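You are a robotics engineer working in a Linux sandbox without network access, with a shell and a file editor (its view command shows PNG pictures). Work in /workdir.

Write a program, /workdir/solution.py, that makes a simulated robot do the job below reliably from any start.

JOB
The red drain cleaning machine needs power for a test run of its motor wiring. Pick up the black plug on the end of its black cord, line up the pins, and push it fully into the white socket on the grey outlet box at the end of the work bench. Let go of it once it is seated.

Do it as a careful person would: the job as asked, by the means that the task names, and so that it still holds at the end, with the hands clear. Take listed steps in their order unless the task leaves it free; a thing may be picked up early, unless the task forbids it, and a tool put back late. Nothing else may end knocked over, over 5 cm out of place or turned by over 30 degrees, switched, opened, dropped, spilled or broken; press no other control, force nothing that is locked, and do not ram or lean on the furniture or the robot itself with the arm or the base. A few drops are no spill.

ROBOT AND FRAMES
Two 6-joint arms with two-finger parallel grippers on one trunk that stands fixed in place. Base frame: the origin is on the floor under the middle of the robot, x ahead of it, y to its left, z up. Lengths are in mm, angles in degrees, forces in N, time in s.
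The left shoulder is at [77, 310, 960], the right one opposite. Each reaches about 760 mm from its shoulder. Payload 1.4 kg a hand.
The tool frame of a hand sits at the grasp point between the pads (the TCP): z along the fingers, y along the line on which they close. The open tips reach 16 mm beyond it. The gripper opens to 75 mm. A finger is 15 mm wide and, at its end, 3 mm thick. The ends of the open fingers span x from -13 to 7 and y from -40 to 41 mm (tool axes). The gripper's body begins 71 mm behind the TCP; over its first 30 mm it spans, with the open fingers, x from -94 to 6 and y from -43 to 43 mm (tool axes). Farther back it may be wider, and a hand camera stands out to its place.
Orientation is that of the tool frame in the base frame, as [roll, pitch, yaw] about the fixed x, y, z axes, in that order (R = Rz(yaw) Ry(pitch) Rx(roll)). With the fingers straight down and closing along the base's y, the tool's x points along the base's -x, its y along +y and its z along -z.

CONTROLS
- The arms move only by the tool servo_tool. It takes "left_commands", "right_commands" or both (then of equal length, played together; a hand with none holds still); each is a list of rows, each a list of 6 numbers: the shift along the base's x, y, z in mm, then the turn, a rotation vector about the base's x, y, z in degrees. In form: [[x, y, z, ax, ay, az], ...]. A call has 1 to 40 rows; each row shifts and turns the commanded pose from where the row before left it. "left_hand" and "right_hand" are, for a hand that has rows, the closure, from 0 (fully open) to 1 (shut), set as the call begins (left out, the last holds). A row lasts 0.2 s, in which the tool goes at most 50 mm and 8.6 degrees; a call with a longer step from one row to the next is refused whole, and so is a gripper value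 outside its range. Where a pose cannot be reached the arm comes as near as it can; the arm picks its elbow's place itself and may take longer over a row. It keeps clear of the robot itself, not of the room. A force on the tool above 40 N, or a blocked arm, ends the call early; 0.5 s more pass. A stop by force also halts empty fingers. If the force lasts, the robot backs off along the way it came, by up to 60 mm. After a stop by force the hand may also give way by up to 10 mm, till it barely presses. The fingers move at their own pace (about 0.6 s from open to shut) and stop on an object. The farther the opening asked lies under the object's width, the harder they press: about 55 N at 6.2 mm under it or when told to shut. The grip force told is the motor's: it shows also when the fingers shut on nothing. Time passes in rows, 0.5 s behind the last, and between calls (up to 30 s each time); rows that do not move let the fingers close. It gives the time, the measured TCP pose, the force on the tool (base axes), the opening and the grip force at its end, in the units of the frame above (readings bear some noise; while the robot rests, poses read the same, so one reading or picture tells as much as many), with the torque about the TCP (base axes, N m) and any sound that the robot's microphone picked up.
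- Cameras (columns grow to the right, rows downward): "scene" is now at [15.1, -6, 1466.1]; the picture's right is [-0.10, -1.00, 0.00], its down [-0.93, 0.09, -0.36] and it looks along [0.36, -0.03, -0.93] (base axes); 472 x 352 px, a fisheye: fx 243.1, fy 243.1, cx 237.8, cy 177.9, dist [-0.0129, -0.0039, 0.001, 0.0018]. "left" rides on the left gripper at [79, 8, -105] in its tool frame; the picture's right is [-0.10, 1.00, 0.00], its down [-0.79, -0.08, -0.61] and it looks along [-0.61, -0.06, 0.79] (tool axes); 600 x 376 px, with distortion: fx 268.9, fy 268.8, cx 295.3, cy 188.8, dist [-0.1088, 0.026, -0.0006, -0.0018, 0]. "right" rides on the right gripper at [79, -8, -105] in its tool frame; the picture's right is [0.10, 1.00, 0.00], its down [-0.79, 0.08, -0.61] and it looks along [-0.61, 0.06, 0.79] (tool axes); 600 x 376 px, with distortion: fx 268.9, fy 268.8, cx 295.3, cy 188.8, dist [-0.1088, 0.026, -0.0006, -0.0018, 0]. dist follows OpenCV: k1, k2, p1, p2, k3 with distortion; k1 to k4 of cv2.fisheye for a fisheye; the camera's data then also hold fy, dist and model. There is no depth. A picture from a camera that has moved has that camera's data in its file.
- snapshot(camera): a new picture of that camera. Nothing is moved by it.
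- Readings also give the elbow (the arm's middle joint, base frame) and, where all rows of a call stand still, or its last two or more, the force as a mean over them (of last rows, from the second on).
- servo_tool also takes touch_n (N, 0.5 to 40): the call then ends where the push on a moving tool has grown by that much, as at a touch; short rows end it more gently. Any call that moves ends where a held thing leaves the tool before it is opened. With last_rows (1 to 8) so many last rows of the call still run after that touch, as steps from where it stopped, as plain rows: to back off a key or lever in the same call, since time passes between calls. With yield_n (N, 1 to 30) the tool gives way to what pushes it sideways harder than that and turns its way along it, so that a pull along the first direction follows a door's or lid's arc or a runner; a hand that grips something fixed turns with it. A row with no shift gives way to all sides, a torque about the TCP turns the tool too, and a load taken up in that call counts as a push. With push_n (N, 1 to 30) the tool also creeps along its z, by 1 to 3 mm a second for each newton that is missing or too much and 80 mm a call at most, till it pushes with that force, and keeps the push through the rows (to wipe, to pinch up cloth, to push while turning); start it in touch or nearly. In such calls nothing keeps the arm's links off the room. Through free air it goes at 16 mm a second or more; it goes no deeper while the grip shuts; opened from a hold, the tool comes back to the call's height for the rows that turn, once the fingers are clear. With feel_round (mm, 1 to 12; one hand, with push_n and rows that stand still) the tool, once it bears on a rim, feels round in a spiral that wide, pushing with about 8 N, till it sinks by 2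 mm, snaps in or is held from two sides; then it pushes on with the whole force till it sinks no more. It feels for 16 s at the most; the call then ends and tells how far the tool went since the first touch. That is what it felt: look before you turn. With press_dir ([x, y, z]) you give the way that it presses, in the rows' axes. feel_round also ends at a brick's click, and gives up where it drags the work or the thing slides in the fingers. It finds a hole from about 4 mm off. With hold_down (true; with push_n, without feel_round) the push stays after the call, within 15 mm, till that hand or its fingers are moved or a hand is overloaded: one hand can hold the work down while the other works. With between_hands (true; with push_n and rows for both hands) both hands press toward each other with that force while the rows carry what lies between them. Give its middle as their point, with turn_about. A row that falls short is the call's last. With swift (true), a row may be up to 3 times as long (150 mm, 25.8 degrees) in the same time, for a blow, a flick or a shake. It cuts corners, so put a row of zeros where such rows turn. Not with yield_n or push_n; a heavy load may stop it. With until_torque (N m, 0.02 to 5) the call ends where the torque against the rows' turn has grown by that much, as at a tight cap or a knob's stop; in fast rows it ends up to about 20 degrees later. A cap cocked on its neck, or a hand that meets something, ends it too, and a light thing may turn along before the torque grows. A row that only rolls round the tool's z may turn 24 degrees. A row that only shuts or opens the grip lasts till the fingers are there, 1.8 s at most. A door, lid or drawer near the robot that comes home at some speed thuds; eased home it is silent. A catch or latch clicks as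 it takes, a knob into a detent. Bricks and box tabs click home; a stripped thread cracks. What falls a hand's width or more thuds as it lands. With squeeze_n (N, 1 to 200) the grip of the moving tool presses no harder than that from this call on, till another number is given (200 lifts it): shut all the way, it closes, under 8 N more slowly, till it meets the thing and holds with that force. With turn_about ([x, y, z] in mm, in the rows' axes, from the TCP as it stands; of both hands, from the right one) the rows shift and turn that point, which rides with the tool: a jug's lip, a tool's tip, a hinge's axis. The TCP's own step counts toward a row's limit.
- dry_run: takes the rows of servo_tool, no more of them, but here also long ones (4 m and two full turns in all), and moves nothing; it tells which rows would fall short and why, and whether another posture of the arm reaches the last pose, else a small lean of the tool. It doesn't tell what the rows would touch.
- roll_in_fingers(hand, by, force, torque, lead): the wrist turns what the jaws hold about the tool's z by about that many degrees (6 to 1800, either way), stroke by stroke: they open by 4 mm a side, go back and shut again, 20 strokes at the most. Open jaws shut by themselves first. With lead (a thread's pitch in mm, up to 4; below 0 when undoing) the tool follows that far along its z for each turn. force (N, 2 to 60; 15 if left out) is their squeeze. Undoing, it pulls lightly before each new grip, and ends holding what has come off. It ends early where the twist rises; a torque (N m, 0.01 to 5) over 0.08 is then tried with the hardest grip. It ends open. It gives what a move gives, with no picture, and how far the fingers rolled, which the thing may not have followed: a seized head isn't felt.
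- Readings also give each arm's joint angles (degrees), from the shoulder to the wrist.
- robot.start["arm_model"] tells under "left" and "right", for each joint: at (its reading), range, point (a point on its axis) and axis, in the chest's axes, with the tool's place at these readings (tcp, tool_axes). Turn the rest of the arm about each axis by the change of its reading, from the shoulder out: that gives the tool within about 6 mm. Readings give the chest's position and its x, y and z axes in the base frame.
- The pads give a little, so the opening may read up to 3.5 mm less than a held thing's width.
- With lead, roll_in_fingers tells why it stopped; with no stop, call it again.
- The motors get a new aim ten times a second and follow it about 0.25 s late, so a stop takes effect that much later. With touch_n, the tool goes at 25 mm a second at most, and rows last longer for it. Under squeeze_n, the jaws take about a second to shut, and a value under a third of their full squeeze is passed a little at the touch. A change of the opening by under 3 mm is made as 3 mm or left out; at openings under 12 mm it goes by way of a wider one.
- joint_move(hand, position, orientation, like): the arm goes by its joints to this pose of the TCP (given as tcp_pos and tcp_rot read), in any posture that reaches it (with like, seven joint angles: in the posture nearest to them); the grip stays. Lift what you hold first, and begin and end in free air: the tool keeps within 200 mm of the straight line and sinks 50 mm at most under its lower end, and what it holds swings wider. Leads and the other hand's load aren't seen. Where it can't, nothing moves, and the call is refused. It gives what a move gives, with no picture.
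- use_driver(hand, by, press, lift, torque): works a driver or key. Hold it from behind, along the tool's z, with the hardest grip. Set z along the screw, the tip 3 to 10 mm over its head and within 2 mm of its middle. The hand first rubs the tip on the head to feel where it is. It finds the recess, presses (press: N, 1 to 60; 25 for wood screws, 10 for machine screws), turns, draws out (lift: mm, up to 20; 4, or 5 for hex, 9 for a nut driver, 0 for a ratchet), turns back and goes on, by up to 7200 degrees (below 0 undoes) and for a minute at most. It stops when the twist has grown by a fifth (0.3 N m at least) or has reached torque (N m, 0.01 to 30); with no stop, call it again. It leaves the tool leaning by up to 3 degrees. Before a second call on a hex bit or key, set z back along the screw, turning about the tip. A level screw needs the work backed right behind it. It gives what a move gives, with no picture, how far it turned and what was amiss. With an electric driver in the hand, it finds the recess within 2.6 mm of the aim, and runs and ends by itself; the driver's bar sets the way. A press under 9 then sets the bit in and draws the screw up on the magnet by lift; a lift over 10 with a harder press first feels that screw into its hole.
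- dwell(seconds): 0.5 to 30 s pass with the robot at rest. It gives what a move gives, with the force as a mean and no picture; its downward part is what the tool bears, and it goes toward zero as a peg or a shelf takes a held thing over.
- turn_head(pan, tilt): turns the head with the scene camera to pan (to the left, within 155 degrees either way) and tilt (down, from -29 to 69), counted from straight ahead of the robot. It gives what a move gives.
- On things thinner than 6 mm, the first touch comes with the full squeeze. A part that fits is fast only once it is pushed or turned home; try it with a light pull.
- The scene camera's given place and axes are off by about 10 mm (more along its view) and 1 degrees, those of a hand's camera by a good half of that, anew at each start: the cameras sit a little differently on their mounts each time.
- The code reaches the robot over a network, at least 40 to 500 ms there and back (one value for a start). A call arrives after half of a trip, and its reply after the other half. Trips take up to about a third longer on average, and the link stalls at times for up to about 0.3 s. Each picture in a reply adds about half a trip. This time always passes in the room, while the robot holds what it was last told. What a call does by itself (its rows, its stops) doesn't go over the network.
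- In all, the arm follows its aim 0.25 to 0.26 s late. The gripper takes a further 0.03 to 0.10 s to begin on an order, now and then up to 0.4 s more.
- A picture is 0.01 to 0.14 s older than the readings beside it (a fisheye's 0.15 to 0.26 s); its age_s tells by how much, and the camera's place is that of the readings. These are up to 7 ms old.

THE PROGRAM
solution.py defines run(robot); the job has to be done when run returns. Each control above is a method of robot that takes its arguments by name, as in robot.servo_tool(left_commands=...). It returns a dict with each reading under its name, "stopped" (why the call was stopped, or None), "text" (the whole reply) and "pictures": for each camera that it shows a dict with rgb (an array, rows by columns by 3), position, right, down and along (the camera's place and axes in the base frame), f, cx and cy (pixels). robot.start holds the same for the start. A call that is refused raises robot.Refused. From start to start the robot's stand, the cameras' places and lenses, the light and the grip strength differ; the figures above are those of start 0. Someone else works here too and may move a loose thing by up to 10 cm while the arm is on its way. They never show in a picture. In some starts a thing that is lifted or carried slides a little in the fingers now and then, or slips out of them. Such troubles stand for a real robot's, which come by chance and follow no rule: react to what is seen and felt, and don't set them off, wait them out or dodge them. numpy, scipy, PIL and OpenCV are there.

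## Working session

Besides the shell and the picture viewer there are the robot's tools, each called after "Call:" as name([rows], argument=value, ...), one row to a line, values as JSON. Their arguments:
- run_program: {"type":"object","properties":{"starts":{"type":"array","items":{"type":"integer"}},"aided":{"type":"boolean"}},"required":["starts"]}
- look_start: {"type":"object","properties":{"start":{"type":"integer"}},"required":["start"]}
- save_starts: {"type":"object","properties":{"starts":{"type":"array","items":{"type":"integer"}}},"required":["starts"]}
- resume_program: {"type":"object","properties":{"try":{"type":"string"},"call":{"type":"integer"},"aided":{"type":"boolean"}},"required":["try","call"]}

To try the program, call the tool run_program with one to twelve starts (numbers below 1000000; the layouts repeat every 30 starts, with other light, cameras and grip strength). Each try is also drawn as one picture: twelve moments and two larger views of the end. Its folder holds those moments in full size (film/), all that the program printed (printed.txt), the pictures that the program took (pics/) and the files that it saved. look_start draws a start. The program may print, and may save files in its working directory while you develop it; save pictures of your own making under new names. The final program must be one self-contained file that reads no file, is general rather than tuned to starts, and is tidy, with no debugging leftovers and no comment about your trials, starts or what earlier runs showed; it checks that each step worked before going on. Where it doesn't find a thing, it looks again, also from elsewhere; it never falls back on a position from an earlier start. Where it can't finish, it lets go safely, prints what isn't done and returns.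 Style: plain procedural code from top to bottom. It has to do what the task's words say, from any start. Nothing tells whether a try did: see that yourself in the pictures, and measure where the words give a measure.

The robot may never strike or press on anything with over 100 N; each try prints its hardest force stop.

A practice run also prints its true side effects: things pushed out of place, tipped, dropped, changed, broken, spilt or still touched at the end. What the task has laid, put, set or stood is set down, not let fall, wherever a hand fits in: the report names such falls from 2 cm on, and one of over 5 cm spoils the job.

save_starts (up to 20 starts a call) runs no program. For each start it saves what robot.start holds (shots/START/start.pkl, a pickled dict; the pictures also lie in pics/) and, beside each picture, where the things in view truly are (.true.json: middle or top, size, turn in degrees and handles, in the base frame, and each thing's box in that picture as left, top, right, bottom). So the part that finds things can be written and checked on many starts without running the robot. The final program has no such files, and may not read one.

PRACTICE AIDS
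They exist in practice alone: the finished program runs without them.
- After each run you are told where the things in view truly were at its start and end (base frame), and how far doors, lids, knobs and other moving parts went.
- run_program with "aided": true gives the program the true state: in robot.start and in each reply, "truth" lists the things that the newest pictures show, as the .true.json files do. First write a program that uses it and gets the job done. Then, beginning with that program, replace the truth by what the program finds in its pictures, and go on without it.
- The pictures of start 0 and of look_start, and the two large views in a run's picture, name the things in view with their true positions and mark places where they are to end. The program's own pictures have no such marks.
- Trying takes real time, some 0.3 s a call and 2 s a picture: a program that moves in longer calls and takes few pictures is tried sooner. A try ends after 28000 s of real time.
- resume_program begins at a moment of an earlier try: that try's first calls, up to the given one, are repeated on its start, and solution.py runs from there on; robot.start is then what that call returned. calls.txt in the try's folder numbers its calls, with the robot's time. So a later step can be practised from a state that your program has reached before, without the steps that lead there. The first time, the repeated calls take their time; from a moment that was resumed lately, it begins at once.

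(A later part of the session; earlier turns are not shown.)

View /workdir/pics/a.png

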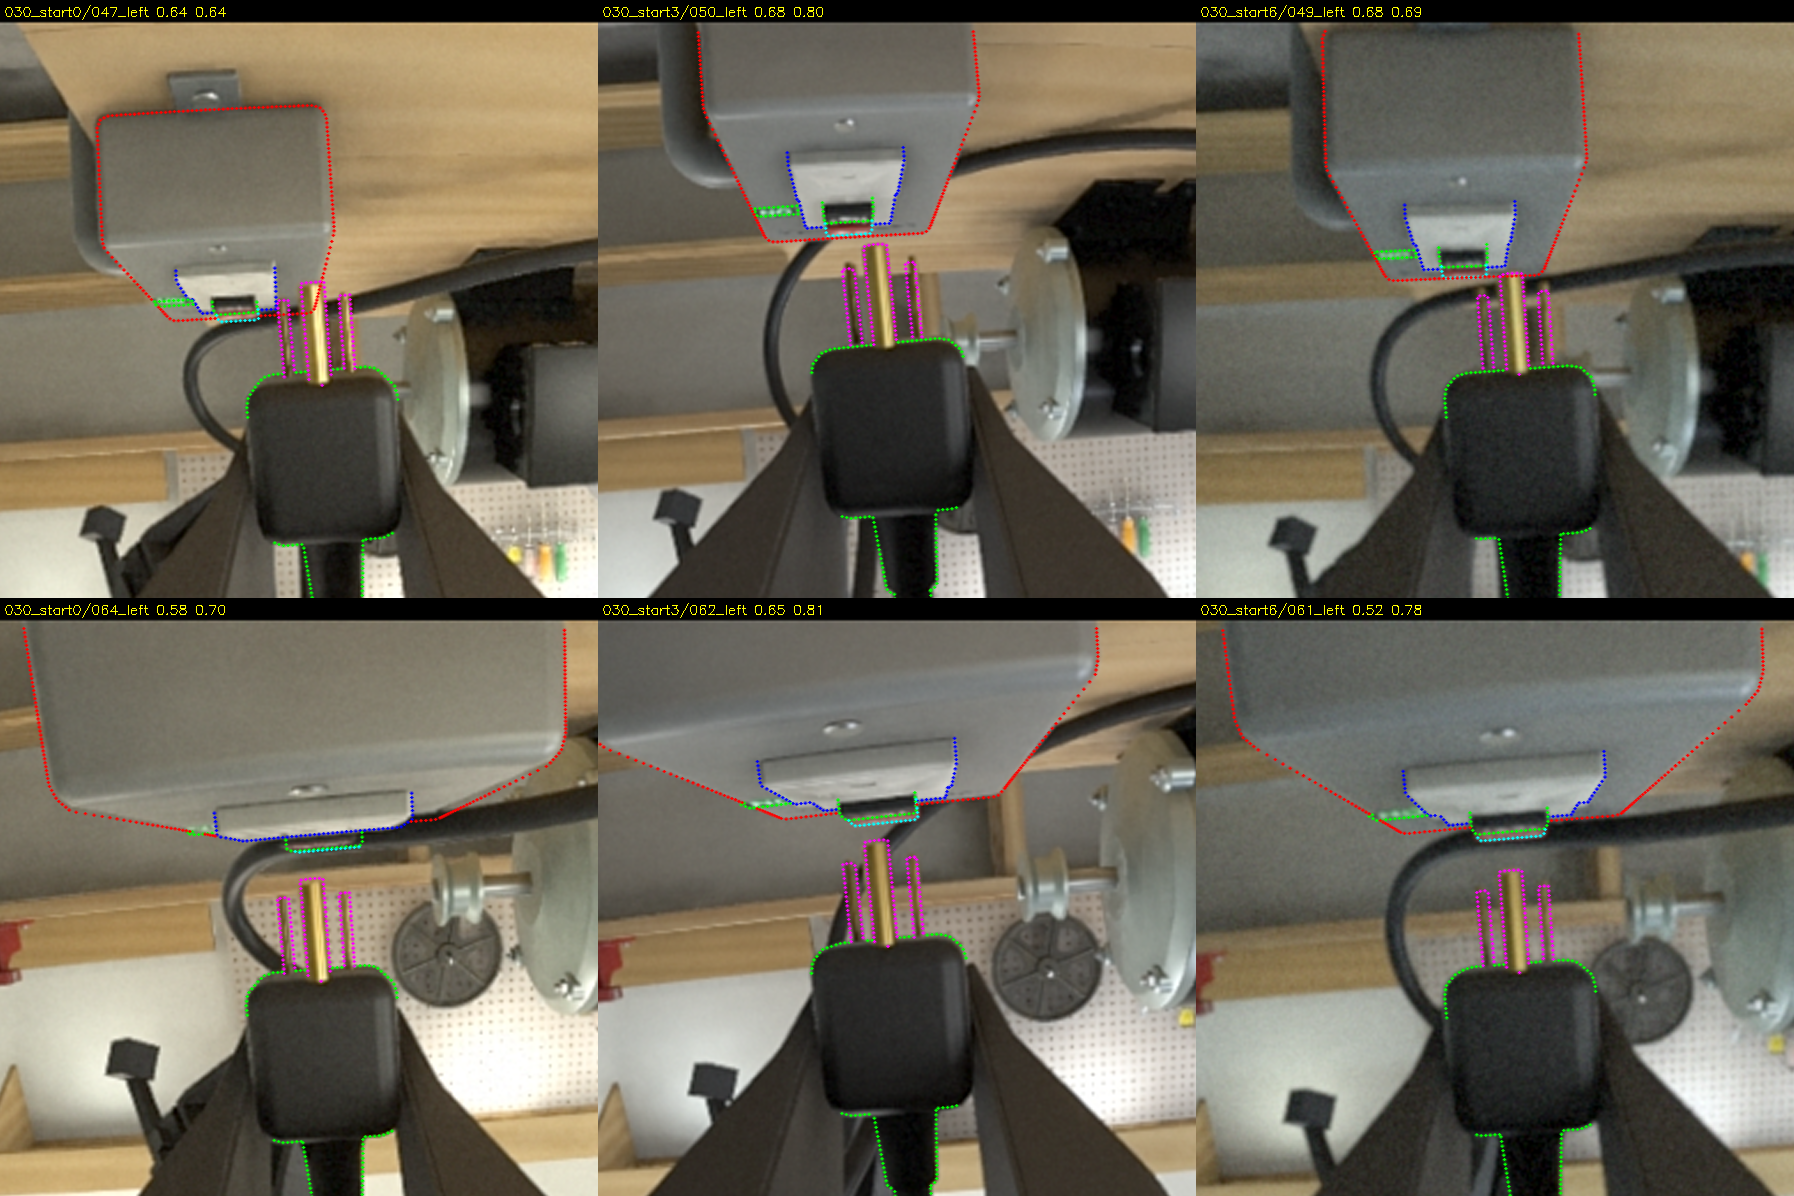

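```bash
cd /workdir; ls; ls src dev; wc -l src/*.py; cat src/a_head.py src/b_arm.py
```

```text
dev
pics
runs
shots
solution.py
src
start0
dev:
aid.py
base.py
box.pkl
cam.py
coll.py
crop.py
e1.py
e10.py
e11.py
e12.py
e13.py
e14.py
e15.py
e16.py
e17.py
e18.py
e19.py
e2.py
e3.py
e4.py
e5.py
e6.py
e7.py
e8.py
e9.py
emb.py
kin.py
l.sh
lg.py
lib.py
m1.py
m10.py
m11.py
m12.py
m13.py
m2.py
m3.py
m4.py
m5.py
m6.py
m7.py
m8.py
m9.py
mk.sh
s58.pkl
sheet.py
vik.py
vis.py

src:
a_head.py
b_arm.py
c_cam.py
d_shapes.py
e_find.py
f_cord.py
g_plug.py
h_socket.py
   72 src/a_head.py
  164 src/b_arm.py
  210 src/c_cam.py
   48 src/d_shapes.py
   93 src/e_find.py
   89 src/f_cord.py
   90 src/g_plug.py
  119 src/h_socket.py
  885 total
"""Plug the drain cleaner's cord into the bench outlet.

The right hand lifts the cord so that the plug hangs free, the left hand takes the
plug from its ground side, lines it up with the socket by its camera and pushes it home.
"""
import cv2
import numpy as np
from scipy import ndimage
from scipy.spatial import ConvexHull
from scipy.spatial.transform import Rotation

HANDS = ('left', 'right')
UP = np.array([0., 0., 1.])


# ---------------------------------------------------------------- geometry
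# A pose is a pair (position in mm, rotation matrix).

def unit(v):
    v = np.asarray(v, float)
    return v / np.linalg.norm(v, axis=-1, keepdims=True)


def heading(azimuth):
    return np.array([np.cos(np.radians(azimuth)), np.sin(np.radians(azimuth)), 0.])


def azimuth_of(v):
    return np.degrees(np.arctan2(v[1], v[0]))


def turned(vector):
    return Rotation.from_rotvec(np.asarray(vector, float), degrees=True).as_matrix()


def turn_of(R):
    return Rotation.from_matrix(R).as_rotvec(degrees=True)


def frame(z, x):
    z = unit(z)
    x = unit(x - z * np.dot(x, z))
    return np.column_stack([x, np.cross(z, x), z])


def leaning(azimuth, lean):
    """Tool axes with the fingers leaning from straight down toward an azimuth."""
    s, c = np.sin(np.radians(lean)), np.cos(np.radians(lean))
    return frame(s * heading(azimuth) - c * UP, -c * heading(azimuth) - s * UP)


def chain(a, b):
    return a[0] + a[1] @ b[0], a[1] @ b[1]


def inverse(a):
    return -a[1].T @ a[0], a[1].T


def shifted(a, shift):
    return a[0] + shift, a[1]


def placed(a, points):
    return np.asarray(points, float) @ a[1].T + a[0]


def apart(a, b):
    """Distance (mm) and angle (degrees) between two poses."""
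    return np.linalg.norm(a[0] - b[0]), np.linalg.norm(turn_of(a[1] @ b[1].T))


# ---------------------------------------------------------------- the arms

JOINT_RANGE = np.array([[-148, 173], [-88, 118], [2, 175], [-88, 88], [2, 178], [-118, 118]], float)
JOINT_PLAY = np.array([0.1, 0.85, 0.25, 0.1, 0.1, 0.15])    # degrees that friction holds a joint back
JOINT_STIFFNESS = np.array([80., 80., 80., 10., 10., 10.])    # N m a radian
SIDE = {'left': -1., 'right': 1.}
UPPER_ARM, FOREARM, FOREARM_BEND = 264., np.hypot(245, 60), np.degrees(np.arctan2(60, 245))


def shoulder(hand):
    return np.array([60., -300. * SIDE[hand], 960.])


def joints_for(hand, pose):
    """Joint angles for a tool pose, and their margin to the nearest limit (below 0: out of reach)."""
    side, x, z = SIDE[hand], pose[1][:, 0], pose[1][:, 2]
    wrist = pose[0] - 44. * x - 166.3 * z - shoulder(hand)
    swing = azimuth_of(wrist)
    ahead, across = heading(swing), heading(swing + 90)
    link = unit(z - (z @ across) * across)
    x0 = np.cross(across, link)
    r, h = (wrist - 74 * link) @ ahead - 20, (wrist - 74 * link)[2]
    span = np.hypot(r, h)
    bend = np.arccos(np.clip((span ** 2 - UPPER_ARM ** 2 - FOREARM ** 2) / (2 * UPPER_ARM * FOREARM), -1, 1))
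    lift = np.degrees(np.arctan2(r, h) - np.arctan2(FOREARM * np.sin(bend), UPPER_ARM + FOREARM * np.cos(bend)))
    elbow = np.degrees(bend) + FOREARM_BEND
    pitch = (np.degrees(np.arctan2(link @ ahead, link[2])) - lift - elbow + 180) % 360 - 180
    yaw = 90 - side * np.degrees(np.arcsin(np.clip(z @ across, -1, 1)))
    roll = side * np.degrees(np.arctan2(np.cross(x0, x) @ z, x0 @ x))
    q = np.array([side * swing, lift, elbow, pitch, yaw, roll])
    return q, min((q - JOINT_RANGE[:, 0]).min(), (JOINT_RANGE[:, 1] - q).min(), (UPPER_ARM + FOREARM - span) / 2)


def margin(hand, pose):
    return joints_for(hand, pose)[1]


def pose_for(hand, q):
    side = SIDE[hand]
    ahead, across = heading(side * q[0]), heading(side * q[0] + 90)
    angles = np.radians([q[1], q[1] + q[2], q[1] + q[2] - 90, q[1] + q[2] + q[3]])
    links = np.outer(np.sin(angles), ahead) + np.outer(np.cos(angles), UP)
    wrist = shoulder(hand) + 20 * ahead + np.array([UPPER_ARM, 245, 60, 74]) @ links
    x0 = np.cross(across, links[3])
    z = turned(x0 * side * (q[4] - 90)) @ links[3]
    x = turned(z * side * q[5]) @ x0
    return wrist + 44 * x + 166.3 * z, frame(z, x)


def difference(a, b):
    return np.append(a[0] - b[0], turn_of(a[1] @ b[1].T))


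def slopes_at(hand, q):
    """How the tool shifts (mm) and turns (degrees) for a degree of each joint."""
    return np.column_stack([100 * difference(pose_for(hand, q + d), pose_for(hand, q)) for d in 0.01 * np.eye(6)])


def tool_pose(state, hand):
    reading = state['reading']
    return (np.array(reading[hand + '_tcp_pos'], float),
            Rotation.from_euler('xyz', reading[hand + '_tcp_rot'], degrees=True).as_matrix())


def opening(state, hand):
    return state['reading'][hand + '_opening']


def between(hand, a, b, count):
    """Poses from a to b: on a straight line if the arm can follow one, else by its joints."""
    parts = np.arange(1, count + 1) / count
    turn = turn_of(b[1] @ a[1].T)
    line = [(a[0] + t * (b[0] - a[0]), turned(t * turn) @ a[1]) for t in parts]
    if all(margin(hand, pose) > 0.5 for pose in line[:-1]):
        return line
    qa, qb = joints_for(hand, a)[0], joints_for(hand, b)[0]
    return [pose_for(hand, qa + t * (qb - qa)) for t in parts[:-1]] + [b]


def rows_along(start, path):
    return [[*map(float, b[0] - a[0]), *map(float, turn_of(b[1] @ a[1].T))] for a, b in zip([start] + path, path)]


def follow(state, paths, **options):
    """Leads the hands' aims along their paths, a pose a row. True if nothing stopped them."""
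    rows = {hand + '_commands': rows_along(state['aim'][hand], path) for hand, path in paths.items()}
    state['reading'] = state['robot'].servo_tool(**rows, **options)
    for hand, path in paths.items():
        q = [joints_for(hand, pose)[0] for pose in [state['aim'][hand]] + path]
        for change in np.diff(q, axis=0):
            state['play'][hand] = np.clip(state['play'][hand] + change / JOINT_PLAY, -1, 1)
        state['aim'][hand] = tool_pose(state, hand) if state['reading']['stopped'] else path[-1]
    return not state['reading']['stopped']


def move(state, step=35., rest=1, widths=None, **goals):
    """Moves one or both hands to their goals at `step` mm a row, setting the given openings."""
    options = {hand + '_hand': float(np.clip(1 - width / 75, 0, 1)) for hand, width in (widths or {}).items()}
    count = 1
    while True:
        paths = {hand: between(hand, state['aim'][hand], goal, count) for hand, goal in goals.items()}
        rows = np.array([rows_along(state['aim'][hand], path) for hand, path in paths.items()])
        excess = max(np.linalg.norm(rows[..., :3], axis=-1).max() / step,
                     np.linalg.norm(rows[..., 3:], axis=-1).max() / min(8., step / 3))
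        if excess <= 1 or count > 150:
            break
        count = max(count + 1, int(count * excess))
    paths = {hand: path + [path[-1]] * rest for hand, path in paths.items()}
    return all(follow(state, {hand: path[i:i + 40] for hand, path in paths.items()}, **options)
               for i in range(0, count + rest, 40))


def set_opening(state, hand, width):
    move(state, rest=4, widths={hand: width}, **{hand: state['aim'][hand]})
    return opening(state, hand)


def press(state, hand, direction, force, rows=10, **options):
    """Lets a hand creep on in a direction until it presses with a force."""
    follow(state, {hand: [state['aim'][hand]] * rows}, push_n=force, press_dir=list(map(float, direction)), **options)
    state['aim'][hand] = tool_pose(state, hand)


def settle(state, hand):
    """Takes the pose at which a free hand has come to rest as the one that it was aimed at."""
    q = joints_for(hand, tool_pose(state, hand))[0]
    state['aim'][hand] = pose_for(hand, q + state['play'][hand] * JOINT_PLAY)


def steer(state, hand, goal, within=0.8, tries=5, step=20.):
    """Brings the measured tool pose to the goal, making up for the joints' friction and load.

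    The second joint sticks most, so the others make up for a small error of it.
    """
    for _ in range(tries):
        now = tool_pose(state, hand)
        distance, angle = apart(now, goal)
        if distance < within and angle < 0.5 + within:
            break
        q = joints_for(hand, now)[0]
        missing = joints_for(hand, goal)[0] - q
        if abs(missing[1]) < 0.4 and np.abs(missing).max() < 3:
            slopes = slopes_at(hand, q)
            slopes[:, 1] = 0
            missing = np.linalg.lstsq(slopes, difference(goal, now), rcond=1e-6)[0]
        slack = np.where(np.abs(missing) < 0.05, 0, np.sign(missing) - state['play'][hand]) * JOINT_PLAY
        aim = pose_for(hand, joints_for(hand, state['aim'][hand])[0] + missing + slack)
        if margin(hand, aim) < 0 or not move(state, step=step, **{hand: aim}):
            return False
    return True


def loaded(state, hand, pose, force):
    """The aim beyond a pose at which the hand exerts a force (N, base axes): each joint leads by what it will give."""
    torques = np.degrees(slopes_at(hand, joints_for(hand, tool_pose(state, hand))[0])[:3].T @ force / 1000)
    return pose_for(hand, joints_for(hand, pose)[0] + np.degrees(torques / JOINT_STIFFNESS))


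def begin(robot):
    state = {'robot': robot, 'reading': robot.start, 'mount': {}, 'play': {hand: np.zeros(6) for hand in HANDS}}
    state['aim'] = {hand: tool_pose(state, hand) for hand in HANDS}
    return state
```

```bash
cd /workdir; cat src/c_cam.py src/d_shapes.py
```

```text
# ---------------------------------------------------------------- pictures

DARK, LIGHT, BRASS, GREY, RED = range(5)    # the ways in which a part stands out from what is round it


def view_of(picture):
    """A picture with its camera's pose, and with one map for each way of standing out."""
    rgb = picture['rgb'].astype(np.float32)
    light = rgb.mean(axis=2) / max(np.percentile(rgb, 80), 40.) * 0.75
    soft = cv2.GaussianBlur(rgb, (0, 0), 0.6)
    r, g, b = np.moveaxis(soft / (soft.sum(axis=2, keepdims=True) + 90), 2, 0)
    axes = np.column_stack([picture['right'], picture['down'], picture['along']])
    return {'camera': (np.array(picture['position'], float), Rotation.from_matrix(axes).as_matrix()),
            'focus': np.array([picture['f'], picture['fy']]), 'centre': np.array([picture['cx'], picture['cy']]),
            'dist': np.array(picture['dist'], float), 'fisheye': picture['model'] == 'fisheye', 'rgb': rgb,
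            'maps': np.array([-light, light, 2.5 * ((r + g) / 2 - b), 2.5 * (b - r), 2 * (r - g)], np.float32)}


def pixels_of(view, points):
    """Where points, given in the base frame, show in the picture."""
    x, y, z = np.moveaxis((points - view['camera'][0]) @ view['camera'][1], -1, 0)
    k = view['dist']
    if view['fisheye']:
        side = np.hypot(x, y) + 1e-9
        t = np.arctan2(side, z)
        scale = t * np.polyval([*k[::-1], 1], t * t) / side
        u, v = x * scale, y * scale
    else:
        x, y = x / np.maximum(z, 1), y / np.maximum(z, 1)
        r2 = np.minimum(x * x + y * y, 3)
        scale = np.polyval([k[4], k[1], k[0], 1], r2)
        u = x * scale + 2 * k[2] * x * y + k[3] * (r2 + 2 * x * x)
        v = y * scale + 2 * k[3] * x * y + k[2] * (r2 + 2 * y * y)
    return np.stack([u, v], -1) * view['focus'] + view['centre']


def ray_of(view, pixel):
    matrix = np.diag([*view['focus'], 1.])
    matrix[:2, 2] = view['centre']
    undistort = cv2.fisheye.undistortPoints if view['fisheye'] else cv2.undistortPoints
    x, y = undistort(np.array(pixel, float).reshape(1, 1, 2), matrix, view['dist']).ravel()
    return view['camera'][1] @ unit([x, y, 1])


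def inside(view, pixels, border=0):
    height, width = view['rgb'].shape[:2]
    return ((pixels >= border) & (pixels <= [width - 1 - border, height - 1 - border])).all(axis=-1)


def sampled(image, pixels):
    return ndimage.map_coordinates(image, [pixels[..., 1], pixels[..., 0]], order=1, mode='nearest')


# ---------------------------------------------------------------- fitting a shape's outline to pictures
# A shape is a list of convex parts. A part without a way of standing out only hides others.

def part(points, way=None, weight=1.):
    hull = ConvexHull(points)
    return {'points': hull.points[hull.vertices], 'planes': np.unique(hull.equations.round(6), axis=0),
            'way': way, 'weight': weight}


def block(xs, ys, zs, radius=0.):
    """Corner points of a block between the given limits, rounded by a radius."""
    limits = np.array([xs, ys, zs], float) + [radius, -radius]
    corners = np.array([[x, y, z] for x in limits[0] for y in limits[1] for z in limits[2]])
    if radius == 0:
        return corners
    octant = unit([[i, j, 3 - i - j] for i in range(4) for j in range(4 - i)])
    return np.vstack([c + radius * octant * np.sign(c - corners.mean(axis=0)) for c in corners])


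def rod(x, y, *rings):
    """Points of a round part along z, given by rings of (z, radius)."""
    return np.array([[x, y, z] + radius * heading(a) for z, radius in rings for a in range(0, 360, 20)])


def entry_along(planes, eye, rays):
    """How far along each ray (1: its end) it enters a convex part; infinite where it misses."""
    rate, depth = rays @ planes[:, :3].T, -(planes[:, :3] @ eye + planes[:, 3])
    t = depth / np.where(np.abs(rate) < 1e-9, 1e-9, rate)
    enter, leave = np.where(rate < -1e-9, t, 0).max(axis=1), np.where(rate > -1e-9, t, np.inf).min(axis=1)
    return np.where(enter < leave, enter, np.inf)


def outline(view, shape, pose, spacing=2.):
    """Points on the visible outline of a shape: (points, pixels, outward normals, ways, weights)."""
    eye = placed(inverse(pose), view['camera'][0])
    found = []
    for own in shape:
        if own['way'] is None:
            continue
        seen = placed(chain(inverse(view['camera']), pose), own['points'])
        flat = (seen[:, :2] / np.maximum(seen[:, 2:], 1) * view['focus']).astype(np.float32)
        ring = cv2.convexHull(flat, returnPoints=False).ravel()
        ring = np.append(ring, ring[0])
        along = np.append(0, np.cumsum(np.linalg.norm(np.diff(flat[ring], axis=0), axis=1)))
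        at = np.linspace(0, along[-1], int(np.clip(along[-1] / spacing, 6, 400)), endpoint=False) + 0.3
        points, before, after = (np.column_stack([np.interp(at + d, along, c) for c in own['points'][ring].T])
                                 for d in (0, -0.2, 0.2))
        pixels = pixels_of(view, placed(pose, points))
        tangents = pixels_of(view, placed(pose, after)) - pixels_of(view, placed(pose, before))
        normals = unit(tangents[:, ::-1] * [1, -1] + 1e-12)
        keep = inside(view, pixels, 3)
        for other in shape:
            if other is not own:
                limit = np.inf if other['way'] == own['way'] else 0.998
                keep &= entry_along(other['planes'], eye, points - eye) >= limit
        for other, where in view.get('screens', []):
            start = placed(inverse(where), view['camera'][0])
            keep &= np.isinf(entry_along(other['planes'], start, placed(chain(inverse(where), pose), points) - start))
        count = keep.sum()
        found.append((points[keep], pixels[keep], normals[keep], np.full(count, own['way']), np.full(count, own['weight'])))
    return [np.concatenate(column) for column in zip(*found)]


def edges_near(view, pixels, normals, ways, reach):
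    """For each outline point: how far along its normal the picture's edge lies, and how clear it is (0 to 1)."""
    steps = np.arange(-reach - 1, reach + 1.01, 0.5)
    spots = pixels[:, None] + steps[:, None] * normals[:, None]
    sideways = normals[:, None, ::-1] * [0.8, -0.8]
    profiles = np.zeros(spots.shape[:2])
    for way in np.unique(ways):
        rows = ways == way
        profiles[rows] = sum(sampled(view['maps'][way], spots[rows] + k * sideways[rows]) for k in (-1, 0, 1)) / 3
    fall = -2 * ndimage.gaussian_filter1d(profiles, 1.4, axis=1, order=1, mode='nearest')
    peak = (fall[:, 1:-1] >= fall[:, :-2]) & (fall[:, 1:-1] > fall[:, 2:])
    worth = np.sqrt(np.maximum(fall[:, 1:-1], 0)) * np.exp(-0.5 * (steps[1:-1] / reach) ** 2) * peak
    best, rows = worth.argmax(axis=1) + 1, np.arange(len(pixels))
    a, b, c = fall[rows, best - 1], fall[rows, best], fall[rows, best + 1]
    offsets = steps[best] + np.clip(0.25 * (a - c) / np.minimum(a - 2 * b + c, -1e-9), -0.25, 0.25)
    return offsets, np.clip((b - 0.006) / 0.025, 0, 1) * (worth.max(axis=1) > 0)


def nudged(pose, change):
    """A pose shifted (mm) and turned (degrees) along its own axes."""
    return chain(pose, (change[:3], turned(change[3:])))


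def fit(views, shape, guess, spread, reaches=(8, 6, 4, 3, 2, 2, 2), start=None):
    """The pose at which a shape's outline lies best on the edges of the views, and the share of it that does.

    `spread` tells how far off the guess may be, along and about its own axes.
    """
    pose, share = start or guess, 0.
    trust = np.diag(1 / np.array(spread, float) ** 2)
    for reach in reaches:
        slopes, offsets, weights, wholes = [], [], [], []
        for view in views:
            points, pixels, normals, ways, weight = outline(view, shape, pose)
            offset, clear = edges_near(view, pixels, normals, ways, reach)
            moved = [pixels_of(view, placed(nudged(pose, d), points)) - pixels for d in 0.01 * np.eye(6)]
            slopes.append(100 * np.einsum('kij,ij->ik', moved, normals))
            offsets.append(offset)
            weights.append(clear * weight)
            wholes.append(weight)
        slope, offset, weight, whole = map(np.concatenate, (slopes, offsets, weights, wholes))
        if len(offset) < 12:
            return pose, 0.
        off = chain(inverse(guess), pose)
        gone, change = np.append(off[0], turn_of(off[1])), np.zeros(6)
        for scale in (1., 0.6, 0.4, 0.3):
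            robust = weight / (1 + ((offset - slope @ change) / (scale * reach)) ** 2) ** 2 / (0.25 * reach) ** 2 / 4
            change = np.linalg.solve(slope.T * robust @ slope + trust, slope.T * robust @ offset - trust @ gone)
        share = weight @ (np.abs(offset - slope @ change) < 1) / whole.sum()
        pose = nudged(pose, change)
    return pose, share


def edge_map(view, way, direction):
    """How well each pixel looks like an edge whose outward normal has this direction (in sixteenths of a turn)."""
    known = view.setdefault('edges', {})
    if (way, direction) not in known:
        gy, gx = np.gradient(cv2.GaussianBlur(view['maps'][way], (0, 0), 0.9))
        size = np.hypot(gx, gy) + 1e-6
        nx, ny, _ = heading(direction * 22.5)
        facing = np.maximum(-(gx * nx + gy * ny) / size, 0)
        known[way, direction] = cv2.blur((np.tanh(size / 0.035) * facing ** 4).astype(np.float32), (2, 2))
    return known[way, direction]


def search(view, shape, guesses, window, keep=4):
    """The best poses when each guess is slid over the picture by up to `window` pixels."""
    results = []
    for guess in guesses:
        _, pixels, normals, ways, weights = outline(view, shape, guess, spacing=3.)
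        if len(pixels) < 12:
            continue
        directions = np.round(np.degrees(np.arctan2(normals[:, 1], normals[:, 0])) / 22.5).astype(int) % 16
        total = np.zeros((2 * window + 1,) * 2, np.float32)
        for (u, v), way, direction, weight in zip(np.round(pixels).astype(int) - window, ways, directions, weights):
            patch = edge_map(view, way, direction)[max(v, 0):v + len(total), max(u, 0):u + len(total)]
            total[max(-v, 0):, max(-u, 0):][:patch.shape[0], :patch.shape[1]] += weight * patch
        slide = np.array(np.unravel_index(total.argmax(), total.shape))[::-1] - window
        old, new = ray_of(view, pixels.mean(axis=0)), ray_of(view, pixels.mean(axis=0) + slide)
        swing = turned(np.degrees(np.cross(old, new)))
        eye = view['camera'][0]
        results.append((total.max() / weights.sum(), (eye + swing @ (guess[0] - eye), swing @ guess[1])))
    return [pose for _, pose in sorted(results, key=lambda result: -result[0])[:keep]]


def locate(view, shape, guess, spread, window, rolls=(0,), ranges=(1,)):
    """Searches round a guess, rolled about the line of sight and at several ranges, and fits the best finds."""
    eye = view['camera'][0]
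    sight = guess[0] - eye
    guesses = [(eye + k * sight, turned(roll * unit(sight)) @ guess[1]) for roll in rolls for k in ranges]
    fits = [fit([view], shape, guess, spread, (4, 3, 2, 2, 2), start) for start in search(view, shape, guesses, window)]
    return max(fits, key=lambda result: result[1], default=(guess, 0.))


# ---------------------------------------------------------------- the things
# The plug's frame lies in its face, with z along the pins and y toward the ground pin.
# The outlet's frame is that of the seated plug.

PLUG = [part(block([-15, 15], [-12, 12], [-34, 0], 4.7), DARK),
        part(rod(0, 0, (-33, 7), (-52.5, 5.6)), DARK),
        part(rod(0, 0, (-52, 4), (-66, 4)), DARK, 0.01),
        part(rod(0, 7.5, (-1, 2.2), (18.4, 2.2)), BRASS),
        part(block([5.4, 7.3], [-5.7, 1.1], [-1, 15.6]), BRASS),
        part(block([-7.3, -5.4], [-5.7, 1.1], [-1, 15.6]), BRASS)]
OUTLET = [part(block([-16.5, 16.5], [-13.5, 13.5], [0, 5.1]), LIGHT),
          part(block([-16.5, 16.5], [-53.1, -13], [2.8, 5.1]), LIGHT),
          part(block([-8.6, 8.6], [-32.5, -22.7], [-2.6, 4.8], 0.8), DARK),
          part(block([-8.6, 8.6], [-48, -38.2], [-2.6, 4.8], 0.8), RED),
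          part(block([17.9, 33], [-39.3, -31.5], [3.9, 4.2]), DARK),
          part(block([-35.2, 35.2], [-76.6, 37.1], [4.1, 47.3], 4), GREY, 0.5),
          part(rod(-20, 27, (30, 9), (70, 9))[:, [2, 0, 1]])]


def fingers(width):
    """The two fingers in the tool's frame: the tips exactly, the rest roughly and on the large side."""
    tip = np.array([[1, 0, 15.5], [7.6, 0, 15.5], [1, 2.7, 15.2], [7.6, 2.7, 15.2], *block([-32.6, 7.2], [0, 7.7], [-12, -12])])
    root = np.vstack([block([-33.6, 8.2], [-1, 8.7], [-10, -10]), block([-78, 10], [-1, 35], [-55, -55])])
    return [part((points + [0, width / 2, 0]) * [1, side, 1], DARK, weight)
            for side in (-1, 1) for points, weight in ((tip, 1.), (root, 0.001))]


def take_view(state, camera):
    """A new view. A hand's camera is put where its fingertips showed it to be, and they screen off what they hide."""
    reply = state['robot'].snapshot(camera=camera)
    view = view_of(reply['pictures'][camera])
    if camera in state['mount']:
        tool = tool_pose(state, camera)
        view['camera'] = chain(view['camera'], state['mount'][camera])
        view['screens'] = [(finger, tool) for finger in fingers(opening(state, camera) - 1)]
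    return view


def find_mount(state, hand):
    """Measures from the open fingertips how the hand's camera sits. True if they were clear to see."""
    state['mount'].pop(hand, None)
    view, tool = take_view(state, hand), tool_pose(state, hand)
    seen, share = locate(view, fingers(opening(state, hand)), tool, [6, 6, 6, 0.6, 0.6, 0.6], 36,
                         ranges=np.arange(0.88, 1.13, 0.02))
    state['mount'][hand] = chain(inverse(view['camera']), chain(chain(tool, inverse(seen)), view['camera']))
    return share > 0.65
```

```bash
cd /workdir; cat src/e_find.py src/f_cord.py
```

```text
# ---------------------------------------------------------------- finding things from above

CELL = 2.5                                  # mm a pixel in a top view
AREA = np.array([[200., -550.], [1000., 550.]])
BENCH_GUESS = 760.                          # a work bench's usual height; the hands feel for it later
STRIDE = 6.                                 # mm between the points of a traced cord


def top_view(view, height):
    """The picture laid out on a level plane: rows along x, columns along y."""
    x, y = np.meshgrid(*(np.arange(low, high, CELL) for low, high in AREA.T), indexing='ij')
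    pixels = pixels_of(view, np.dstack([x, y, np.full_like(x, height)])).astype(np.float32)
    return np.maximum(cv2.remap(view['rgb'], pixels, None, cv2.INTER_CUBIC), 0)


def in_top_view(image, points):
    return sampled(image, ((points[..., :2] - AREA[0]) / CELL)[..., ::-1])


def disc(diameter):
    size = int(diameter / CELL / 2) * 2 + 1
    return cv2.getStructuringElement(cv2.MORPH_ELLIPSE, (size, size))


def outlet_from_above(view):
    """The outlet's rough pose, from its grey top with white plate, black and red button; None if not seen."""
    height = BENCH_GUESS + OUTLET[5]['points'][:, 2].max()
    top = top_view(view, height)
    r, g, b = np.moveaxis(top / (cv2.blur(top.mean(axis=2), (41, 41))[..., None] + 20), 2, 0)
    colours = np.dstack([(r + g + b) / 3, 1.5 * (r - g), 1.5 * (g - b)]).astype(np.float32)
    patches = [(0, [1.4, 0.05, 0.1]), (1, [1.3, 0.05, 0.1]), (2, [0.4, 0, 0]), (3, [0.8, 0.8, 0.05])]
    best, pose = 0., None
    for yaw in range(0, 360, 10):
        axes = frame(-UP, heading(yaw))
        pattern = np.full((27, 27, 3), [0.8, 0, 0], np.float32)
        for index, colour in patches:
            corners = (OUTLET[index]['points'] + [0, 20, 0]) @ axes.T[:, 1::-1] / CELL + 13
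            cv2.fillConvexPoly(pattern, cv2.convexHull(np.round(corners * 16).astype(np.int32)), colour, shift=4)
        match = cv2.matchTemplate(colours, cv2.GaussianBlur(pattern, (0, 0), 1), cv2.TM_CCOEFF_NORMED)
        if match.max() > best:
            middle = AREA[0] + CELL * (np.array(np.unravel_index(match.argmax(), match.shape)) + 13)
            best, pose = match.max(), (np.append(middle, height) + 20 * axes[:, 1], axes)
    pose, share = fit([view], OUTLET, pose, [5, 5, 0.1, 0.1, 0.1, 6], (3, 2, 2, 2))
    return pose if best > 0.65 and share > 0.6 else None


def traced_from(ridge, start, steps=100):
    """The best smooth path along a thin dark line from a point, and how clear it is at each of its points."""
    ways = np.arange(0., 360., 10.)
    paths = np.tile(np.append(start, 0.), (len(ways), 1, 1))
    scores = np.zeros(len(ways))
    for step in range(steps):
        bends = np.array([0.]) if step < 4 else np.array([-15, -8, -3, 0, 3, 8, 15.])
        parents = np.repeat(np.arange(len(ways)), len(bends))
        bend = np.tile(bends, len(ways))
        way = ways[parents] + bend
        ahead = np.column_stack([np.cos(np.radians(way)), np.sin(np.radians(way))])
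        point = paths[parents, -1, :2] + STRIDE * ahead
        middle, left, right = (in_top_view(ridge, point + d * ahead[:, ::-1] * [-1, 1]) for d in (0, -11, 11))
        clear = middle - (step >= 4) * (left + right) / 2
        score = scores[parents] + clear - 0.0006 * bend ** 2
        order = np.argsort(-score)
        _, first = np.unique(np.round(np.column_stack([point / 2, way % 360 / 6]))[order], axis=0, return_index=True)
        kept = order[np.sort(first)[:150]]
        paths = np.concatenate([paths[parents[kept]], np.column_stack([point, clear])[kept, None]], axis=1)
        ways, scores = way[kept], score[kept]
    return paths[0, :, :2], paths[0, :, 2]


def cord_from_above(view, bench):
    """Points along the cord, from the middle of the plug on; None if not seen.

    The plug is a dark lump of its own size with bare wood round it, from which a long dark line runs.
    """
    top = top_view(view, bench + 5)
    light = top.mean(axis=2)
    ground = cv2.morphologyEx(cv2.medianBlur(light, 5), cv2.MORPH_CLOSE, disc(70))
    dark = 1 - light / (cv2.blur(ground, (9, 9)) + 5)
    wood = ((top[..., 0] - top[..., 2] > 0.35 * light + 5) & (dark < 0.4)).astype(np.float32)
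    ring = disc(100) - np.pad(disc(60), 8)
    bare = np.clip((cv2.filter2D(wood, -1, ring / ring.sum()) - 0.45) / 0.35, 0, 1)
    lumps = cv2.GaussianBlur(cv2.morphologyEx(dark, cv2.MORPH_OPEN, disc(20)), (0, 0), 3)
    lumps *= bare * (1 - cv2.blur(wood, (7, 7)))
    peaks = np.argwhere((lumps == cv2.dilate(lumps, disc(40))) & (lumps > 0.15))
    best, cord = 0.1, None
    for peak in sorted(peaks, key=lambda peak: -lumps[tuple(peak)])[:6]:
        path, clear = traced_from(dark, AREA[0] + CELL * peak)
        worth = np.sort(clear[5:75])[:50].mean() * lumps[tuple(peak)]
        if worth > best:
            best, cord = worth, np.column_stack([path, np.full(len(path), bench + 4)])
    return cord


# ---------------------------------------------------------------- picking up the cord

PARKED = {'left': (np.array([340., 400., 1020.]), leaning(0, 15)),
          'right': (np.array([300., -400., 1020.]), leaning(0, 15))}
HOLD = 340.             # mm along the cord from the plug to where the right hand holds it
PAD = 14.               # mm from the TCP to the part of the fingertips that takes the cord


def survey(state):
    """Looks over the bench with the head, turning it until both the outlet and the cord were seen."""
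    outlet = cord = None
    for pan, tilt in ((0, 52), (15, 45), (-15, 58), (30, 58), (-30, 45)):
        state['robot'].turn_head(pan=pan, tilt=tilt)
        view = take_view(state, 'scene')
        outlet = outlet or outlet_from_above(view)
        cord = cord_from_above(view, BENCH_GUESS) if cord is None else cord
        if outlet and cord is not None:
            break
    return outlet, cord


def lying_plug(cord, roll=0.):
    """The pose of a plug that lies at the start of a cord, ground pin down unless it has rolled."""
    pins = unit(cord[0] - cord[6])
    return cord[0] + 17 * pins + 8 * UP, frame(pins, np.cross(pins, UP)) @ turned([0, 0, roll])


def grip_on_cord(hand, cord, wanted, leeway):
    """The best reachable grip within `leeway` of `wanted` mm along the cord, with the plug's side ahead; or None."""
    options = []
    for index in range(int((wanted - leeway) / STRIDE), int((wanted + leeway) / STRIDE) + 1):
        along = azimuth_of(cord[index - 3] - cord[index + 3])
        for skew in (0, -10, 10, -20, 20):
            for lean in (36, 40, 30, 44):
                R = leaning(along + skew, lean)
                pose = (cord[index] - PAD * R[:, 2], R)
                if min(margin(hand, shifted(pose, height * UP)) for height in (-15, 60)) > 5:
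                    options.append((abs(index * STRIDE - wanted) / 10 + abs(skew) / 10 + abs(lean - 37) / 6, index, pose))
    return min(options, key=lambda option: option[0], default=(0, 0, None))[1:]


def cord_aside(view, cord, index, across):
    """How far along `across` the cord truly lies from its point `index`; None if it isn't there."""
    shifts = np.arange(-40., 41.)
    light = sampled(view['rgb'].mean(axis=2), pixels_of(view, cord[index - 2:index + 4] + shifts[:, None, None] * across))
    light = ndimage.gaussian_filter1d(light, 2, axis=0)
    contrast = 1 - (light[10:-10] / (np.minimum(light[:-20], light[20:]) + 5)).mean(axis=1)
    say('aside', shifts[10 + contrast.argmax()], contrast.max())
    return shifts[10 + contrast.argmax()] if contrast.max() > 0.3 else None


def holds_cord(state, hand):
    return 5 < opening(state, hand) < 11


def pick_up_cord(state, cord):
    """Takes the cord from the bench with the right hand. True if it has it."""
    index, grip = grip_on_cord('right', cord, HOLD, 40)
    if grip is None:
        return False
    above = shifted(grip, 60 * UP)
    if not (move(state, right=shifted(above, 100 * UP - 60 * grip[1][:, 2] * [1, 1, 0]), widths={'right': 45}, rest=0)
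            and move(state, right=above) and steer(state, 'right', above, within=5, tries=1)):
        return False

    guess = lying_plug(cord)
    plug, share = locate(take_view(state, 'right'), PLUG, guess, [20, 20, 20, 5, 10, 5], 70, (-5, 0, 5),
                         (0.85, 0.92, 1, 1.08, 1.15))
    shift, height = np.zeros(3), 45.
    if share > 0.55:
        shift, height = placed(plug, [0, 0, -17]) - placed(guess, [0, 0, -17]), 25.
    say('bench plug', share, shift)
    cord, near = cord + shift, shifted(grip, shift + height * UP)
    if not (move(state, step=15, right=near) and steer(state, 'right', near, within=2, tries=2)):
        return False
    aside = cord_aside(take_view(state, 'right'), cord, index, grip[1][:, 1])
    if aside is None or not steer(state, 'right', shifted(near, aside * grip[1][:, 1]), within=3, tries=2):
        return False

    press(state, 'right', -UP, 6, rows=int(height / 2))
    press(state, 'right', -UP, 6, rows=6, right_hand=1.)
    say('cord', opening(state, 'right'))
    if not holds_cord(state, 'right'):
        return False
    move(state, step=15, right=shifted(state['aim']['right'], 170 * UP - 40 * grip[1][:, 2] * [1, 1, 0]))
    settle(state, 'right')
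    return holds_cord(state, 'right')
```

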